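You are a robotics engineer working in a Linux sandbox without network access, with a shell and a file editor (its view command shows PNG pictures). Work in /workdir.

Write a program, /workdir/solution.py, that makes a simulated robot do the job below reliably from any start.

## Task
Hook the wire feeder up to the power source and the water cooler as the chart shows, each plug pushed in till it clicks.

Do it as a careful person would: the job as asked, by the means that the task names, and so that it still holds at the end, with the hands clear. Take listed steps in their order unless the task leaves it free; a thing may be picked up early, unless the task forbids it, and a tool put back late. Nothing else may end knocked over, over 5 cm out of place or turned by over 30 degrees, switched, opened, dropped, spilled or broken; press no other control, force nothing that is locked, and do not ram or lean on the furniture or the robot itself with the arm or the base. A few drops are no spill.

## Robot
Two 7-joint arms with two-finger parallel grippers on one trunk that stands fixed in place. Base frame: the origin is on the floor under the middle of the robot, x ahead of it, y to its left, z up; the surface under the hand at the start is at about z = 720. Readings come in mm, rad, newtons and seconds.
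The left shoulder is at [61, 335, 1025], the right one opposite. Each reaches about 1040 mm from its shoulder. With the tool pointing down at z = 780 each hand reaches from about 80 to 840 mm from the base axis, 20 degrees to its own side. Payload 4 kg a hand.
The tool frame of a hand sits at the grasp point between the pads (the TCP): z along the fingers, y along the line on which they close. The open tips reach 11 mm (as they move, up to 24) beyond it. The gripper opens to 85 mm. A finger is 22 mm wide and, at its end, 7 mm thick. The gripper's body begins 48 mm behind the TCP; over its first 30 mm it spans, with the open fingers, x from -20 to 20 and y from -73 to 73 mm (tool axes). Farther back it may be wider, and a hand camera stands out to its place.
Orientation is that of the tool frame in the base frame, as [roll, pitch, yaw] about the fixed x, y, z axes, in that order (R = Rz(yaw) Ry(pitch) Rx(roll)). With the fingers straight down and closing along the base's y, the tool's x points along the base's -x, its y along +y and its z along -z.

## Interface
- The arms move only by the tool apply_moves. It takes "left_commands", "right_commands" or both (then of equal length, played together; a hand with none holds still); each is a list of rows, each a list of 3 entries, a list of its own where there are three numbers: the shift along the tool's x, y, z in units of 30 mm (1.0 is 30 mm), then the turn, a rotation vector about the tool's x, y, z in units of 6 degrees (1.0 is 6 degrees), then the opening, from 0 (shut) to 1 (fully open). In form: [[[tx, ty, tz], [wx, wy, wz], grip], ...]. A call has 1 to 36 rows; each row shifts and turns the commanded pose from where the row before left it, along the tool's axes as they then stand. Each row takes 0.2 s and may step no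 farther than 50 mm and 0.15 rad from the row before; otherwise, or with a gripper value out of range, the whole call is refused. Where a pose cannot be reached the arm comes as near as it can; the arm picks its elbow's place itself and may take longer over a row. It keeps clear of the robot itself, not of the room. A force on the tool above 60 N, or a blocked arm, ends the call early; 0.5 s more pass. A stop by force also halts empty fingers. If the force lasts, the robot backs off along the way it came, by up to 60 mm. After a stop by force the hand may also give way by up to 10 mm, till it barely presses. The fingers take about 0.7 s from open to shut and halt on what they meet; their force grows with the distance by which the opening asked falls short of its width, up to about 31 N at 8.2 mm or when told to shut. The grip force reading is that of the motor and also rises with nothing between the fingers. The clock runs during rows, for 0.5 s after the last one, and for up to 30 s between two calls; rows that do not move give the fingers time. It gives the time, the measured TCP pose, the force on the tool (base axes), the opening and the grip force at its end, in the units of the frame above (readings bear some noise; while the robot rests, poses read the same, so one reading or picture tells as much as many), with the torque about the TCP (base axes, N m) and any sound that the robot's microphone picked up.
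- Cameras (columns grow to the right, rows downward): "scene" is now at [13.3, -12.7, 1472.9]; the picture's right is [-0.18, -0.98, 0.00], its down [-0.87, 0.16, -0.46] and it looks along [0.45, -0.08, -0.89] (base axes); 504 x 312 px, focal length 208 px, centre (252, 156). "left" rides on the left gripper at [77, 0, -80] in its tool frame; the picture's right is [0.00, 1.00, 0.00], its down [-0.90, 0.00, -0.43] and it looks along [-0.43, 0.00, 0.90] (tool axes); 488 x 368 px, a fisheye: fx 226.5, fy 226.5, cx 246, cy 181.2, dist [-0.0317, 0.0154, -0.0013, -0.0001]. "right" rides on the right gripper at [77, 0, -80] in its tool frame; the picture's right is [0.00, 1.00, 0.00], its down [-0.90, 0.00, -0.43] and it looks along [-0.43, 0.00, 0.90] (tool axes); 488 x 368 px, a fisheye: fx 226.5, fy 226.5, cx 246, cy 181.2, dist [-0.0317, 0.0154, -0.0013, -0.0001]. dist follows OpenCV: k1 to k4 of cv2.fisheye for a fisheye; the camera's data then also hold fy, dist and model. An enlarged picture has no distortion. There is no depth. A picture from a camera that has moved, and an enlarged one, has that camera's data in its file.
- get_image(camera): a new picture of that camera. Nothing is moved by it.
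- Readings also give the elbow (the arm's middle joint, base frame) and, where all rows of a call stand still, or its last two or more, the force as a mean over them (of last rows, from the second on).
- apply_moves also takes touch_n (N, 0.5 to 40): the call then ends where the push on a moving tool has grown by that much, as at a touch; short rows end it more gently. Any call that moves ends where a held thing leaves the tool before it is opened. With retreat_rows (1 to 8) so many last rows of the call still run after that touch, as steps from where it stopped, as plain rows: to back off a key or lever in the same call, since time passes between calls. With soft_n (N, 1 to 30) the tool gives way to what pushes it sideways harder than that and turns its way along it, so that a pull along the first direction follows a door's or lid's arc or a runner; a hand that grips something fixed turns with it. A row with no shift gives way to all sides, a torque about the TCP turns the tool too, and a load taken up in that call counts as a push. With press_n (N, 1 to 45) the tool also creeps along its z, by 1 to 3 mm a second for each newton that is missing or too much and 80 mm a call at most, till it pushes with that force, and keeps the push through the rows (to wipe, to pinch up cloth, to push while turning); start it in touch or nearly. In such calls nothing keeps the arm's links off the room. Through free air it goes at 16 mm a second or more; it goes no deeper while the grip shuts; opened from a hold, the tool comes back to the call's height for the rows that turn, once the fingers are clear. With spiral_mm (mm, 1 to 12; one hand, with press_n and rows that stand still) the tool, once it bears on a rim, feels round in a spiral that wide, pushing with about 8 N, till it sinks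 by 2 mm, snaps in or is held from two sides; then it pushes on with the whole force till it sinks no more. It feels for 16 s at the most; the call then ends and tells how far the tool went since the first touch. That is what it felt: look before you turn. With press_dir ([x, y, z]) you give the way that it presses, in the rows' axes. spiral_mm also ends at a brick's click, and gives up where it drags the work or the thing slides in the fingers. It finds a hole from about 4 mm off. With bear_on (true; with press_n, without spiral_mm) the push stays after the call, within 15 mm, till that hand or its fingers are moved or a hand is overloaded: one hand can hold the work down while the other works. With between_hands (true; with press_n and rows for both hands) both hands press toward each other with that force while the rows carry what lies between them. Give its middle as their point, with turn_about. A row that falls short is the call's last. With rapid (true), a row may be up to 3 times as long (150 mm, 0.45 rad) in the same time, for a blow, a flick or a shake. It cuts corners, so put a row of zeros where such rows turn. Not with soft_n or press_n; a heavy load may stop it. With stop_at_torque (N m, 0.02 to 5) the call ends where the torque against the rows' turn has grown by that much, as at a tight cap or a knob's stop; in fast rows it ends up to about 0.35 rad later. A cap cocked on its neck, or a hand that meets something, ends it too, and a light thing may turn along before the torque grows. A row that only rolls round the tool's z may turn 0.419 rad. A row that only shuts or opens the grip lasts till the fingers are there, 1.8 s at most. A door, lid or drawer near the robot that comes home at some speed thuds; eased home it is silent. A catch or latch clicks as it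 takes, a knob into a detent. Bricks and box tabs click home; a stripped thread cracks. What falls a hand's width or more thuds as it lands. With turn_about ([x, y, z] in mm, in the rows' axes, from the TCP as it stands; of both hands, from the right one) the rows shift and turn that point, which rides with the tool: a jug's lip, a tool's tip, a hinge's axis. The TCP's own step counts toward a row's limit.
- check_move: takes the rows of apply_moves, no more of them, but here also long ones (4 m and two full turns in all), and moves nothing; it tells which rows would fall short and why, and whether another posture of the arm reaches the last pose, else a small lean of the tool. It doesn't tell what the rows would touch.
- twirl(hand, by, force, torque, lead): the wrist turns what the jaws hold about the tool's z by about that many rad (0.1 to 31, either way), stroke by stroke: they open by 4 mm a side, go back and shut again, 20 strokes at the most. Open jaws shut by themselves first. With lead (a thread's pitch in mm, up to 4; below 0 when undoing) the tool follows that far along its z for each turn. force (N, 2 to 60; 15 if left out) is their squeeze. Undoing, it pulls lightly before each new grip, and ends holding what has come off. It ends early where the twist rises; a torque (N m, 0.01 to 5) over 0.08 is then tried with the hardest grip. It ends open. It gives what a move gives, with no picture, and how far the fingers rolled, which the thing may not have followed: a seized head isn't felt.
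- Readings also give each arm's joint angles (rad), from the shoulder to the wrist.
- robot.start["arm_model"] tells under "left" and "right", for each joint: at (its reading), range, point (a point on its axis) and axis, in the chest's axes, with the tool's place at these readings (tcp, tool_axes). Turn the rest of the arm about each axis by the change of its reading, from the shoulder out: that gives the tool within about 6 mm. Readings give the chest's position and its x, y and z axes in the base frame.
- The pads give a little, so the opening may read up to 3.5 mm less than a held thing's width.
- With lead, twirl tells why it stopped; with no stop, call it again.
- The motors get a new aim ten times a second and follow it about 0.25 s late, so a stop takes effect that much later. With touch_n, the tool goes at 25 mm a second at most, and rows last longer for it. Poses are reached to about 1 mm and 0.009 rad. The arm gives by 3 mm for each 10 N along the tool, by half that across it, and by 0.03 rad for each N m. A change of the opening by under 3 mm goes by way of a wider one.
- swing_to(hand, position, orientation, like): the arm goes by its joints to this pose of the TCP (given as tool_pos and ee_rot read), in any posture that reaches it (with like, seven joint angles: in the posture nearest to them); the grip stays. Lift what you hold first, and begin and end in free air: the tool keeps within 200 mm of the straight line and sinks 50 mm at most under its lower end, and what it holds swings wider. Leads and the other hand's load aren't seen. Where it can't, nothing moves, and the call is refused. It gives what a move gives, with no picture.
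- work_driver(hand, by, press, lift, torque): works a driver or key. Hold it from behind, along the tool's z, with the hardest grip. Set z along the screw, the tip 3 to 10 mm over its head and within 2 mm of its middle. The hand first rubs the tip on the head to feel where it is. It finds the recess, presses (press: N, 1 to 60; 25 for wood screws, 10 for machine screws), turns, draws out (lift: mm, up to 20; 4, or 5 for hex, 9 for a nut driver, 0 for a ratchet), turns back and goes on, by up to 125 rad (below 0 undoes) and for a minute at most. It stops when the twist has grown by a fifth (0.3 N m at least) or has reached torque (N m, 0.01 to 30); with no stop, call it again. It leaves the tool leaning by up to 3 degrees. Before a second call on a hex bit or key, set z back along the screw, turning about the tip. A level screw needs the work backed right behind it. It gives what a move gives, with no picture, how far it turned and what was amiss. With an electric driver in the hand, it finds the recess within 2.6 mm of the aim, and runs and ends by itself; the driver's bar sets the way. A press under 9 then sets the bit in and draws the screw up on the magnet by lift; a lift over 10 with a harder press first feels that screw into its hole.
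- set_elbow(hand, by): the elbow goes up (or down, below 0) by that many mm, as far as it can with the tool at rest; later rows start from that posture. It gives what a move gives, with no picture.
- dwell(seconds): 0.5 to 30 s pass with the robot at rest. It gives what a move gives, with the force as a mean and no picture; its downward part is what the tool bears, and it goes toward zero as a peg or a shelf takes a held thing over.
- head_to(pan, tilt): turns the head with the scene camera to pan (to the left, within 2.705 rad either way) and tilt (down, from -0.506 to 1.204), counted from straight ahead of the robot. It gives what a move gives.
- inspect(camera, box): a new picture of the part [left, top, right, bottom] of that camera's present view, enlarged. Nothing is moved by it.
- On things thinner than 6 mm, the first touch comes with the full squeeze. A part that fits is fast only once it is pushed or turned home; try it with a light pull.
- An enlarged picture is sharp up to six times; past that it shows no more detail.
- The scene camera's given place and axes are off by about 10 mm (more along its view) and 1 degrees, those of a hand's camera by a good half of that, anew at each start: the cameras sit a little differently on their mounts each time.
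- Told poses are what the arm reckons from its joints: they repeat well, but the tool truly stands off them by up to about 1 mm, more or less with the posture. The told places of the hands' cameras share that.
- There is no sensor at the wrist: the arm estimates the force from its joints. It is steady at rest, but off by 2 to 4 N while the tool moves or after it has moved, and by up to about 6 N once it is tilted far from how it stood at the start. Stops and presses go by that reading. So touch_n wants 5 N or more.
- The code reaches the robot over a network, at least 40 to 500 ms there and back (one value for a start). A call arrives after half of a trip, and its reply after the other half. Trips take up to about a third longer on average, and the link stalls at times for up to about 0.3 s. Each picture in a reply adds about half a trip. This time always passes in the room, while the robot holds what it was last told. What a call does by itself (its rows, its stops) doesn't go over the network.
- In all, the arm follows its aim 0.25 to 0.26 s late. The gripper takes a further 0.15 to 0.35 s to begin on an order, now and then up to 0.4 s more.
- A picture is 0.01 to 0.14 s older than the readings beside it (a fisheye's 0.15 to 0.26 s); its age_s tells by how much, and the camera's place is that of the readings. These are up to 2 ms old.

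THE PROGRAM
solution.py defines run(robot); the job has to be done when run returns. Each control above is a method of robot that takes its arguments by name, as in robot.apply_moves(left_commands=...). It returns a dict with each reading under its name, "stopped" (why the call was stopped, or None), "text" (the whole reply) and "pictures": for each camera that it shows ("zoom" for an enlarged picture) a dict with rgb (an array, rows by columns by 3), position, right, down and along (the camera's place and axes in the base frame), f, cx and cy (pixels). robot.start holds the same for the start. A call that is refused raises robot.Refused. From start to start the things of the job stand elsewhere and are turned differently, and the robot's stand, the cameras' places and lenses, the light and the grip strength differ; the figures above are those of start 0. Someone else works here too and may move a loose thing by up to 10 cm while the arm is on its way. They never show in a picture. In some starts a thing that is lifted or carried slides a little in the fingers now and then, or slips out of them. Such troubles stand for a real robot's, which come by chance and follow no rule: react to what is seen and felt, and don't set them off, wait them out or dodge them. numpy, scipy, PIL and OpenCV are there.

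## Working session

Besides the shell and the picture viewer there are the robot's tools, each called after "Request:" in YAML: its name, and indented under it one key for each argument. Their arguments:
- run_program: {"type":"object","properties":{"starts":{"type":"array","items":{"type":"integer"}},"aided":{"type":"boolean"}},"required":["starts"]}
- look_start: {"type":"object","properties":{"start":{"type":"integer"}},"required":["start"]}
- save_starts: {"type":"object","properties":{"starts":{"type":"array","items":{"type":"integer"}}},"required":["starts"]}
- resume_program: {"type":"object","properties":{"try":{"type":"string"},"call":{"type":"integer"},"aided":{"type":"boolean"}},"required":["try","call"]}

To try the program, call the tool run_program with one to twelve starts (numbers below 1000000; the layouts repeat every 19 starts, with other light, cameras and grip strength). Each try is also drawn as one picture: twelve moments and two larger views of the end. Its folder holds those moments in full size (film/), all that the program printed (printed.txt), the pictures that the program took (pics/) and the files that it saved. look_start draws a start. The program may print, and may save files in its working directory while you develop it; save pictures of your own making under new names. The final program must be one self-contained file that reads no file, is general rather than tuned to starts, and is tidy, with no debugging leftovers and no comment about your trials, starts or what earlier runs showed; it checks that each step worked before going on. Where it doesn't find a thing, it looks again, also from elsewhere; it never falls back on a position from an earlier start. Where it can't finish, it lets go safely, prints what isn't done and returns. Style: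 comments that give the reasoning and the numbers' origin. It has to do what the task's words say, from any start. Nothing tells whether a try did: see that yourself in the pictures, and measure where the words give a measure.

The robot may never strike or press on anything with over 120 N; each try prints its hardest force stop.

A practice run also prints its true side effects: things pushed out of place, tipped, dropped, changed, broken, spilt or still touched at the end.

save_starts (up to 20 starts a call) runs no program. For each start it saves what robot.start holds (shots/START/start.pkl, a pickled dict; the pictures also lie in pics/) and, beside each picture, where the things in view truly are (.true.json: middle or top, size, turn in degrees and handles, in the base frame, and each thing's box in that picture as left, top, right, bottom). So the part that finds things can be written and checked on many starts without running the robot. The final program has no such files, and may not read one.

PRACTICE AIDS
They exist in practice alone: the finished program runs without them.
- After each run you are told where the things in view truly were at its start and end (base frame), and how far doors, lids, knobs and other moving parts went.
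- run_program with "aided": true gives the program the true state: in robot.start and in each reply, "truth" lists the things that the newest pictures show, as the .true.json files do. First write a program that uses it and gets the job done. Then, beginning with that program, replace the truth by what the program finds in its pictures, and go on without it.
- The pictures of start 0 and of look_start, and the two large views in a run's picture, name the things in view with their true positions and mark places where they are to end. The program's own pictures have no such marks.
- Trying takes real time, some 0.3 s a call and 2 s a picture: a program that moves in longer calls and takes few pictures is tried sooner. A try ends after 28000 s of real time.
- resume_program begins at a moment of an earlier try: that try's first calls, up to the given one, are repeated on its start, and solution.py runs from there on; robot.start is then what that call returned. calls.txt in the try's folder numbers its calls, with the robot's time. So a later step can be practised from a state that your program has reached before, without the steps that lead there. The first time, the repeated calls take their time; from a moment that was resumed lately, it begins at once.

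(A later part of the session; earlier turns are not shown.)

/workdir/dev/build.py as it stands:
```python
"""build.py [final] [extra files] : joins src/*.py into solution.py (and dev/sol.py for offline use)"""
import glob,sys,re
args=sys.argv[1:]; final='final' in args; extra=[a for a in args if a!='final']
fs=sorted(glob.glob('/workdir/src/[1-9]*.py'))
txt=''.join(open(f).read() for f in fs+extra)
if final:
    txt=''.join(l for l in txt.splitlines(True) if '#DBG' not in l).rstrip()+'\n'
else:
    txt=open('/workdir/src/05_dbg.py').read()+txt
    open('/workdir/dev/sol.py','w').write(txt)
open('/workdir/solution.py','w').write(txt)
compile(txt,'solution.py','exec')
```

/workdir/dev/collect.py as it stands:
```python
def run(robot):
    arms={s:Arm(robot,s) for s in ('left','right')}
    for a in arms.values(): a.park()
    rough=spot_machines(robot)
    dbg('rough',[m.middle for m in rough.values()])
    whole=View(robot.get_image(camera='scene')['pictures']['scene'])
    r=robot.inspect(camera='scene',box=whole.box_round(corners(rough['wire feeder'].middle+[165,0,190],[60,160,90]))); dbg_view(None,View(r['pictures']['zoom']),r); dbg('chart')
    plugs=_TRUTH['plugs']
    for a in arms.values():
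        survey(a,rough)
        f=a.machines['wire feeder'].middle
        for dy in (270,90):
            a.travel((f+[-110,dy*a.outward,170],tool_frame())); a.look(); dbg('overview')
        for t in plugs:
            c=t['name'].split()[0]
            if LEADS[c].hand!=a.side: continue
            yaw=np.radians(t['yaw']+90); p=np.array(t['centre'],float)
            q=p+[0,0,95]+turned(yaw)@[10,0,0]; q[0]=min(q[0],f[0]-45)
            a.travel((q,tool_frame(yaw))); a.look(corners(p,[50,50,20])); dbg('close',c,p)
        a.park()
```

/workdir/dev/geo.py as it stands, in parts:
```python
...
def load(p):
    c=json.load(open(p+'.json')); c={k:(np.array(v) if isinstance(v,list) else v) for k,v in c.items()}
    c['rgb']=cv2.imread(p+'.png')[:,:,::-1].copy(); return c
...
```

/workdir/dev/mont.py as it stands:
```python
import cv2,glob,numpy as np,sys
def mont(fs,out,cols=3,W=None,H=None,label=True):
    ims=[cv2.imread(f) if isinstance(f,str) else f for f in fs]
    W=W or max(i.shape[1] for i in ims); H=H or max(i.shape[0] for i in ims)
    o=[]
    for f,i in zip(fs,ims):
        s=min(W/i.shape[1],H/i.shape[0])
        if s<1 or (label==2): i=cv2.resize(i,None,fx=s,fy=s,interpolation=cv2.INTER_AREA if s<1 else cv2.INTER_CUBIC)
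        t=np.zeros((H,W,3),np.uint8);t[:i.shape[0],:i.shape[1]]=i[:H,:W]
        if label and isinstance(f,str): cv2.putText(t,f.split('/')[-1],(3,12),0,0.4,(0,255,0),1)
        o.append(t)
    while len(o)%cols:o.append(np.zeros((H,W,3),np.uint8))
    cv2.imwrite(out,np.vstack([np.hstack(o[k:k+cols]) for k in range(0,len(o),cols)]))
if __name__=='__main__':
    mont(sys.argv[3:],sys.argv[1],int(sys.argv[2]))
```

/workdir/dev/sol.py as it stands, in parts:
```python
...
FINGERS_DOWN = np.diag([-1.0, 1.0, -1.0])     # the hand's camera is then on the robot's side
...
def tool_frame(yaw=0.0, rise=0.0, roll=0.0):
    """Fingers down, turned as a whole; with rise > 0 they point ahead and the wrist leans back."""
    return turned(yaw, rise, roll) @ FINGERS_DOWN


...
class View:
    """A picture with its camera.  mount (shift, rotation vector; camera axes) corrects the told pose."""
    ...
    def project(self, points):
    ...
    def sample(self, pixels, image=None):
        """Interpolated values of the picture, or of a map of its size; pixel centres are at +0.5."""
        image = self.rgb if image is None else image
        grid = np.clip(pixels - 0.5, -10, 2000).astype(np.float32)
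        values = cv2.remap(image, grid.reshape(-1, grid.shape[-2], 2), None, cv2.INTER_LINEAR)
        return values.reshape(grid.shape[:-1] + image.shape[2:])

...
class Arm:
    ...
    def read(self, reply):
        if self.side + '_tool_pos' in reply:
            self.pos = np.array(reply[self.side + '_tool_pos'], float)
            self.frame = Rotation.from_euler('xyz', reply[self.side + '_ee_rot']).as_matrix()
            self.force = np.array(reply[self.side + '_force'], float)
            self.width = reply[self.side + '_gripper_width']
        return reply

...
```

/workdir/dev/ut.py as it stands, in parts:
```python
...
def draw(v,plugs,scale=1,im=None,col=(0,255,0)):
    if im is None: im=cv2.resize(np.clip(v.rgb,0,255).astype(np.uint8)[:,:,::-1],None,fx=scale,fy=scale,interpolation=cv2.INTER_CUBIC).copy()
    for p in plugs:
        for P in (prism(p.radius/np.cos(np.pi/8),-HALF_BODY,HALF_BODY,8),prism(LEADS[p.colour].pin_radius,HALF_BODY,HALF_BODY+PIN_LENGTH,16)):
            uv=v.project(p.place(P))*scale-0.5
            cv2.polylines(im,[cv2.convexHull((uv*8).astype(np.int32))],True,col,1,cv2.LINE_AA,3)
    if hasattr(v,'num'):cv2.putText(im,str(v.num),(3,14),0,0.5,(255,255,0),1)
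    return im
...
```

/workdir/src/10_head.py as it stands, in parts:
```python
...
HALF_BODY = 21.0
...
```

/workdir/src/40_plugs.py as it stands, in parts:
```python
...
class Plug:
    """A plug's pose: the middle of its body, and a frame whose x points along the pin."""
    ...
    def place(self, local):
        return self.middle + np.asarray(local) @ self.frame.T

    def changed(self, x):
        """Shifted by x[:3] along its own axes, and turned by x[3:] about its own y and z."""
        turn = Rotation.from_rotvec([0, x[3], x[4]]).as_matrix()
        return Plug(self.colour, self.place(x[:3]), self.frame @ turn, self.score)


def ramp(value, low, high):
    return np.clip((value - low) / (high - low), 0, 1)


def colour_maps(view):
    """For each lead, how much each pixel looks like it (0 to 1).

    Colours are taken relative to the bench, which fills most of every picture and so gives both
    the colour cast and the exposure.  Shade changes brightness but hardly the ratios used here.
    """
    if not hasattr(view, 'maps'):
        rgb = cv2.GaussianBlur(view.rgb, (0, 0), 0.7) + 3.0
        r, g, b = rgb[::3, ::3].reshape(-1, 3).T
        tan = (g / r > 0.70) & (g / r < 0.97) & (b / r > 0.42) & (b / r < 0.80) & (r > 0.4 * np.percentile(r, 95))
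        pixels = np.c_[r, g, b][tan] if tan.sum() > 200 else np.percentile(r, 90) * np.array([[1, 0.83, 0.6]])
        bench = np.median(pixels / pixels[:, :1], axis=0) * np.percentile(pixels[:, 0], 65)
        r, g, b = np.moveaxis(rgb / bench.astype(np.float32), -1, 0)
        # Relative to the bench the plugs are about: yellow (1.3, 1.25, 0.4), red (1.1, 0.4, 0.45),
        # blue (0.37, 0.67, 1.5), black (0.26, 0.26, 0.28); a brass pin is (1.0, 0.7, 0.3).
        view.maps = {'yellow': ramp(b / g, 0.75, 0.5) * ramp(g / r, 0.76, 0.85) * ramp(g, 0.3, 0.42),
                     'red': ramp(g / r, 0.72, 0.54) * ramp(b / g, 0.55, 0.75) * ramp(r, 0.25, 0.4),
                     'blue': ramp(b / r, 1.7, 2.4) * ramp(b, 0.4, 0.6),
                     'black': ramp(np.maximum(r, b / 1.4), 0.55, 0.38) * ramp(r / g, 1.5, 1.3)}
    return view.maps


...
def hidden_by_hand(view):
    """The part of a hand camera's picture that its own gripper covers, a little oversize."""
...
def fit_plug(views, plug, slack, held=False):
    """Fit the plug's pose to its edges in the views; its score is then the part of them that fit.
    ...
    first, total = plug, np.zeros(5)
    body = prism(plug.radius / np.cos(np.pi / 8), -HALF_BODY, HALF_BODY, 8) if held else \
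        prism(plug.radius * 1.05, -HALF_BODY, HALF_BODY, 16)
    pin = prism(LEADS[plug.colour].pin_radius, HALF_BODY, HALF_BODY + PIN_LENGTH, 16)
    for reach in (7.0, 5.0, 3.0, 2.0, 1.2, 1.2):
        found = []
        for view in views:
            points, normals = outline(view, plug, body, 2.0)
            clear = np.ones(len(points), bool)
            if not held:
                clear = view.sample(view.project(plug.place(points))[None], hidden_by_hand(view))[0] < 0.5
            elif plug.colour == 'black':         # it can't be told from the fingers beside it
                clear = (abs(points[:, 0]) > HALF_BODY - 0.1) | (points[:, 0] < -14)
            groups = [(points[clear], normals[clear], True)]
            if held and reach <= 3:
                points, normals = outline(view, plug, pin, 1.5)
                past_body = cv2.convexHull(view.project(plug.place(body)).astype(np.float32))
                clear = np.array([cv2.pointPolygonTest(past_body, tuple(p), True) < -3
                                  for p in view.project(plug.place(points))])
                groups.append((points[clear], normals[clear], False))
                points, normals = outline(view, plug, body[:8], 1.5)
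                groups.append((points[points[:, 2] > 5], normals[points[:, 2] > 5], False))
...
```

View /workdir/v/a.png

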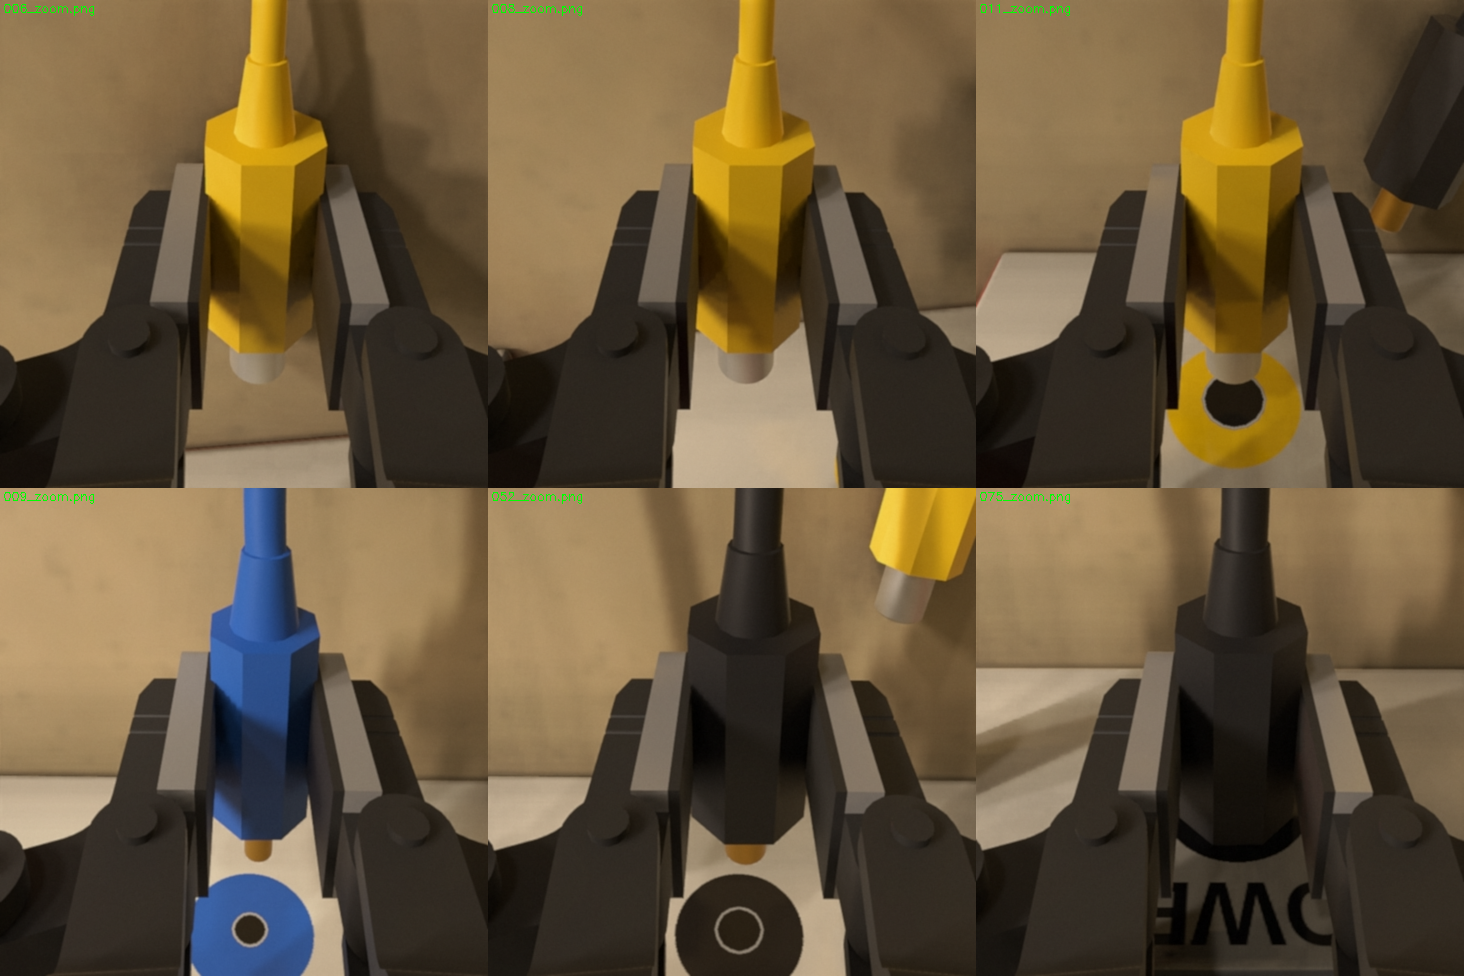

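```bash
cd /workdir && python3 - <<'EOF'
s=open('src/40_plugs.py').read()
old=s[s.index("        # Relative to the bench the plugs are about"):s.index("    return view.maps")]
new='''        # Relative to the bench the plugs are about: yellow (1.3, 1.25, 0.3), red (1.1, 0.38, 0.4),
        # blue (0.32, 0.6, 1.4), black (0.29, 0.31, 0.38).  A shadow is as dark as the last, but warmer.
        view.maps = {'yellow': ramp(b / g, 0.7, 0.48) * ramp(g / r, 0.76, 0.85) * ramp(g, 0.22, 0.35),
                     'red': ramp(g / r, 0.8, 0.6) * ramp(b / g, 0.65, 0.85) * ramp(r, 0.2, 0.35),
                     'blue': ramp(b / r, 1.7, 2.4) * ramp(b, 0.3, 0.5),
                     'black': ramp(r, 0.56, 0.42) * ramp(b / r, 0.92, 1.1) * ramp(b / r, 2.3, 1.8) * ramp(g / r, 0.8, 0.9)}
'''
open('src/40_plugs.py','w').write(s.replace(old,new))
EOF
python3 dev/build.py dev/collect.py && cat > dev/t_held.py <<'EOF'
from ut import *
import json
mount=np.array([-3.47,2.48,12.27,-3e-4,3e-3,-1.36e-2])
ims=[]
rng=np.random.default_rng(0)
for run,n,c,pos,rpy in [('005',6,'yellow',[487.8, 188.3, 746.3],[3.141, 0.0, 2.997]),('005',8,'yellow',[487.1, 188.4, 785.8],[-3.141, -0.007, 3.004]),('005',11,'yellow',[515.9, 215.3, 785.6],[-3.141, 0.002, 3.136]),
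   ('006',9,'blue',[501.4, -78.7, 785.7],[3.136, 0.0, -3.135]),('006',52,'black',[501.6, -8.3, 785.7],[-3.14, -0.005, -3.14])]:
    f=f'runs/{run}_start16/pics/{n:03d}_zoom'
    pic=json.load(open(f+'.json'));pic['rgb']=cv2.imread(f+'.png')[:,:,::-1]
    v=View(pic,mount);v.tool_pos=np.array(pos);v.tool_frame=Rotation.from_euler('xyz',rpy).as_matrix();v.opening=20
    p0=Plug(c,v.tool_pos+v.tool_frame@[0,0,16],v.tool_frame@FINGERS_DOWN)
    for k in range(5):
        d=np.zeros(5) if k==0 else rng.normal(size=5)*[3,.5,2,.1,0]
        p=fit_plug([v],p0.changed(d),[6,1.5,4,.2,.02],held=True)
        print(c,d,'->',(p.middle-p0.middle)@p0.frame,np.degrees([p.rise-p0.rise,p.yaw-p0.yaw]),round(p.score,2),'tip',p.tip)
        if k==0:ims.append(draw(v,[p]))
mont(ims,'v/a.png',3)
EOF
python3 dev/t_held.py
```

```text
yellow [0. 0. 0. 0. 0.] -> [-0.8   0.2   0.91] [-1.08 -0.35] 0.65 tip [523.61 183.07 730.51]
yellow [ 0.38 -0.07  1.28  0.01 -0.  ] -> [-0.81  0.2   0.92] [-1.09 -0.35] 0.65 tip [523.6  183.07 730.52]
yellow [ 1.08  0.65  1.89 -0.07 -0.  ] -> [-0.81  0.21  0.92] [-1.08 -0.33] 0.65 tip [523.61 183.09 730.53]
yellow [-1.87  0.02 -4.65 -0.02 -0.  ] -> [-0.77  0.2   0.87] [-1.06 -0.35] 0.65 tip [523.65 183.07 730.49]
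yellow [-2.2  -0.27 -0.63  0.04  0.  ] -> [-0.81  0.2   0.91] [-1.09 -0.36] 0.65 tip [523.6  183.06 730.51]
yellow [0. 0. 0. 0. 0.] -> [-0.46  0.08  0.54] [-0.76  0.07] 0.72 tip [523.19 183.52 769.6 ]
yellow [-0.39  0.68 -1.33  0.04  0.  ] -> [-0.46  0.08  0.54] [-0.75  0.07] 0.72 tip [523.2  183.52 769.6 ]
yellow [ 0.28 -0.37 -1.84 -0.05  0.  ] -> [-0.45  0.08  0.53] [-0.75  0.06] 0.72 tip [523.2  183.51 769.59]
yellow [-3.03 -0.1  -0.32  0.05  0.  ] -> [-0.45  0.09  0.53] [-0.75  0.08] 0.72 tip [523.21 183.54 769.59]
yellow [ 1.07 -0.33 -0.26  0.08  0.  ] -> [-0.44  0.09  0.52] [-0.74  0.08] 0.72 tip [523.21 183.53 769.59]
yellow [0. 0. 0. 0. 0.] -> [-0.78  0.63  1.3 ] [-0.87  0.13] 0.76 tip [552.15 215.8  770.41]
yellow [-3.78  0.76  2.69  0.08  0.  ] -> [-0.81  0.63  1.33] [-0.89  0.13] 0.76 tip [552.12 215.8  770.42]
yellow [-0.94  0.73  3.92  0.18  0.  ] -> [-0.81  0.63  1.33] [-0.89  0.13] 0.76 tip [552.12 215.8  770.42]
yellow [ 1.07 -0.6  -0.01  0.07 -0.  ] -> [-0.78  0.63  1.3 ] [-0.87  0.12] 0.76 tip [552.14 215.8  770.41]
yellow [ 1.19  0.21  1.39 -0.12 -0.  ] -> [-0.78  0.63  1.3 ] [-0.86  0.13] 0.76 tip [552.15 215.8  770.41]
blue [0. 0. 0. 0. 0.] -> [0.25 0.33 1.63] [-0.93  0.36] 0.62 tip [538.64 -77.81 770.73]
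blue [-1.31 -0.58  3.48 -0.05  0.  ] -> [0.2  0.33 1.69] [-0.97  0.36] 0.62 tip [538.59 -77.82 770.76]
blue [-0.78  0.79  2.64  0.06 -0.  ] -> [0.22 0.33 1.67] [-0.96  0.36] 0.62 tip [538.61 -77.81 770.75]
blue [ 0.16  0.34  2.01 -0.06  0.  ] -> [0.24 0.33 1.64] [-0.94  0.36] 0.62 tip [538.63 -77.81 770.74]
blue [-3.96 -0.33  1.87  0.    0.  ] -> [0.21 0.33 1.68] [-0.97  0.36] 0.62 tip [538.59 -77.82 770.75]
black [0. 0. 0. 0. 0.] -> [0.02 0.26 0.12] [-0.03 -0.15] 0.67 tip [538.54  -8.1  769.61]
black [ 0.57 -0.32 -0.76 -0.11 -0.  ] -> [0.03 0.26 0.1 ] [-0.02 -0.16] 0.67 tip [538.55  -8.1  769.61]
black [ 1.89  0.29  2.59 -0.08  0.  ] -> [0.01 0.27 0.13] [-0.04 -0.15] 0.67 tip [538.53  -8.09 769.62]
black [-0.86  0.79 -0.87 -0.07  0.  ] -> [0.02 0.27 0.11] [-0.03 -0.14] 0.67 tip [538.54  -8.09 769.61]
black [ 3.09  0.08 -1.17 -0.13 -0.  ] -> [0.05 0.27 0.09] [-0.01 -0.15] 0.67 tip [538.56  -8.1  769.6 ]
```

View /workdir/v/a.png

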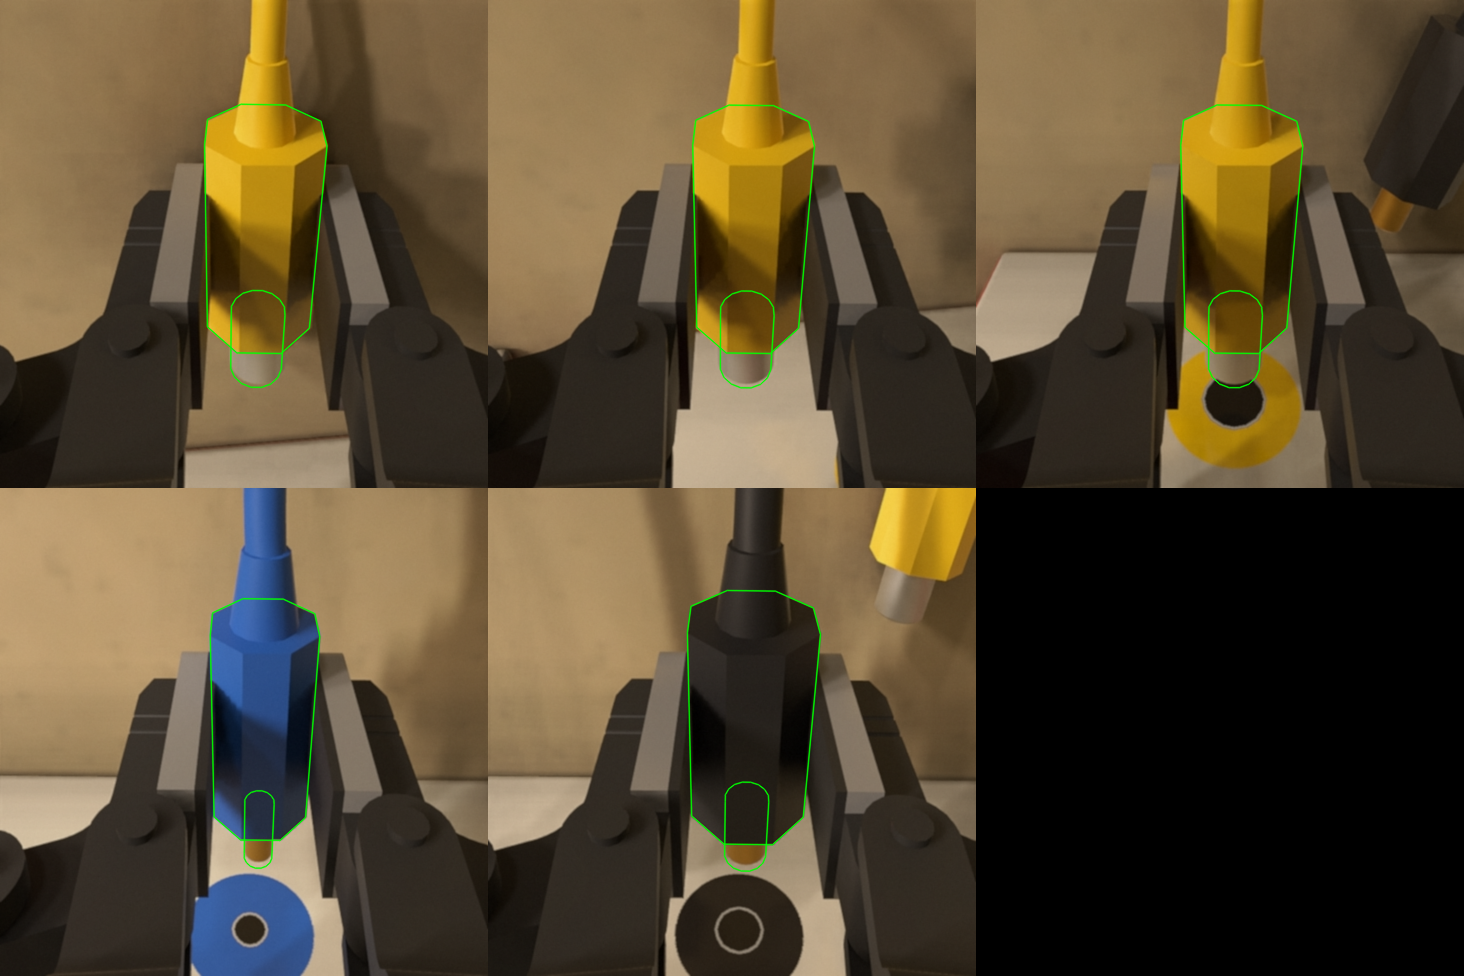

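```bash
cd /workdir && python3 - <<'EOF'
s=open('src/40_plugs.py').read()
old=s[s.index("            clear = np.ones(len(points), bool)\n            if not held:"):s.index("            groups = [(points[clear]")]
new='''            if held:                             # beside the pads the outline is lost in their shade
                clear = (points[:, 0] > HALF_BODY - 0.1) | (points[:, 0] < -13)
            else:
                clear = view.sample(view.project(plug.place(points))[None], hidden_by_hand(view))[0] < 0.5
'''
open('src/40_plugs.py','w').write(s.replace(old,new))
EOF
for L in 13.0 13.5 14.0 14.5 15.0; do sed -i "s/^PIN_LENGTH = .*/PIN_LENGTH = $L/" src/10_head.py; python3 dev/build.py dev/collect.py; echo $L; python3 dev/t_held.py | grep "0. 0. 0. 0. 0."; done
```

```text
13.0
yellow [0. 0. 0. 0. 0.] -> [-0.74  0.25  0.89] [-0.92 -0.23] 0.77 tip [520.73 183.63 730.65]
yellow [0. 0. 0. 0. 0.] -> [-0.39  0.09  0.49] [-0.63  0.08] 0.81 tip [520.3  183.93 769.68]
yellow [0. 0. 0. 0. 0.] -> [-0.7   0.61  1.23] [-0.74  0.07] 0.79 tip [549.23 215.76 770.46]
blue [0. 0. 0. 0. 0.] -> [0.33 0.32 1.59] [-0.73  0.31] 0.88 tip [535.73 -77.89 770.86]
black [0. 0. 0. 0. 0.] -> [0.04 0.27 0.12] [ 0.07 -0.14] 0.72 tip [535.56  -8.09 769.69]
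13.5
yellow [0. 0. 0. 0. 0.] -> [-0.74  0.2   0.9 ] [-0.92 -0.38] 0.79 tip [521.2  183.42 730.64]
yellow [0. 0. 0. 0. 0.] -> [-0.4   0.04  0.51] [-0.61 -0.07] 0.84 tip [520.76 183.72 769.7 ]
yellow [0. 0. 0. 0. 0.] -> [-0.7   0.61  1.23] [-0.73  0.07] 0.78 tip [549.73 215.75 770.46]
blue [0. 0. 0. 0. 0.] -> [0.39 0.33 1.56] [-0.6   0.32] 0.89 tip [536.28 -77.87 770.9 ]
black [0. 0. 0. 0. 0.] -> [0.1  0.26 0.07] [ 0.17 -0.15] 0.74 tip [536.12  -8.1  769.7 ]
14.0
yellow [0. 0. 0. 0. 0.] -> [-0.76  0.21  1.08] [-0.63 -0.36] 0.84 tip [521.67 183.36 730.99]
yellow [0. 0. 0. 0. 0.] -> [-0.43 -0.03  0.68] [-0.36 -0.27] 0.89 tip [521.2  183.47 770.02]
yellow [0. 0. 0. 0. 0.] -> [-0.69  0.61  1.24] [-0.68  0.05] 0.9 tip [550.24 215.74 770.49]
blue [0. 0. 0. 0. 0.] -> [0.26 0.33 1.63] [-0.9   0.35] 0.89 tip [536.66 -77.85 770.78]
black [0. 0. 0. 0. 0.] -> [0.01 0.27 0.13] [-0.03 -0.14] 0.74 tip [536.53  -8.09 769.64]
14.5
yellow [0. 0. 0. 0. 0.] -> [-0.73  0.24  0.94] [-0.77 -0.28] 0.88 tip [522.22 183.37 730.76]
yellow [0. 0. 0. 0. 0.] -> [-0.38  0.08  0.52] [-0.49  0.05] 0.92 tip [521.79 183.7  769.77]
yellow [0. 0. 0. 0. 0.] -> [-0.68  0.61  1.24] [-0.62  0.05] 0.91 tip [550.75 215.73 770.53]
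blue [0. 0. 0. 0. 0.] -> [0.06 0.32 1.76] [-1.27  0.37] 0.89 tip [536.95 -77.84 770.68]
black [0. 0. 0. 0. 0.] -> [-0.07  0.28  0.15] [-0.26 -0.13] 0.75 tip [536.95  -8.07 769.51]
15.0
yellow [0. 0. 0. 0. 0.] -> [-0.75  0.24  0.88] [-0.97 -0.26] 0.88 tip [522.69 183.3  730.57]
yellow [0. 0. 0. 0. 0.] -> [-0.42  0.07  0.5 ] [-0.7   0.01] 0.92 tip [522.24 183.6  769.61]
yellow [0. 0. 0. 0. 0.] -> [-0.71  0.61  1.24] [-0.74  0.08] 0.89 tip [551.22 215.76 770.44]
blue [0. 0. 0. 0. 0.] -> [0.03 0.31 1.8 ] [-1.31  0.35] 0.89 tip [537.41 -77.86 770.68]
black [0. 0. 0. 0. 0.] -> [-0.03  0.27  0.14] [-0.16 -0.15] 0.75 tip [537.49  -8.09 769.56]
```

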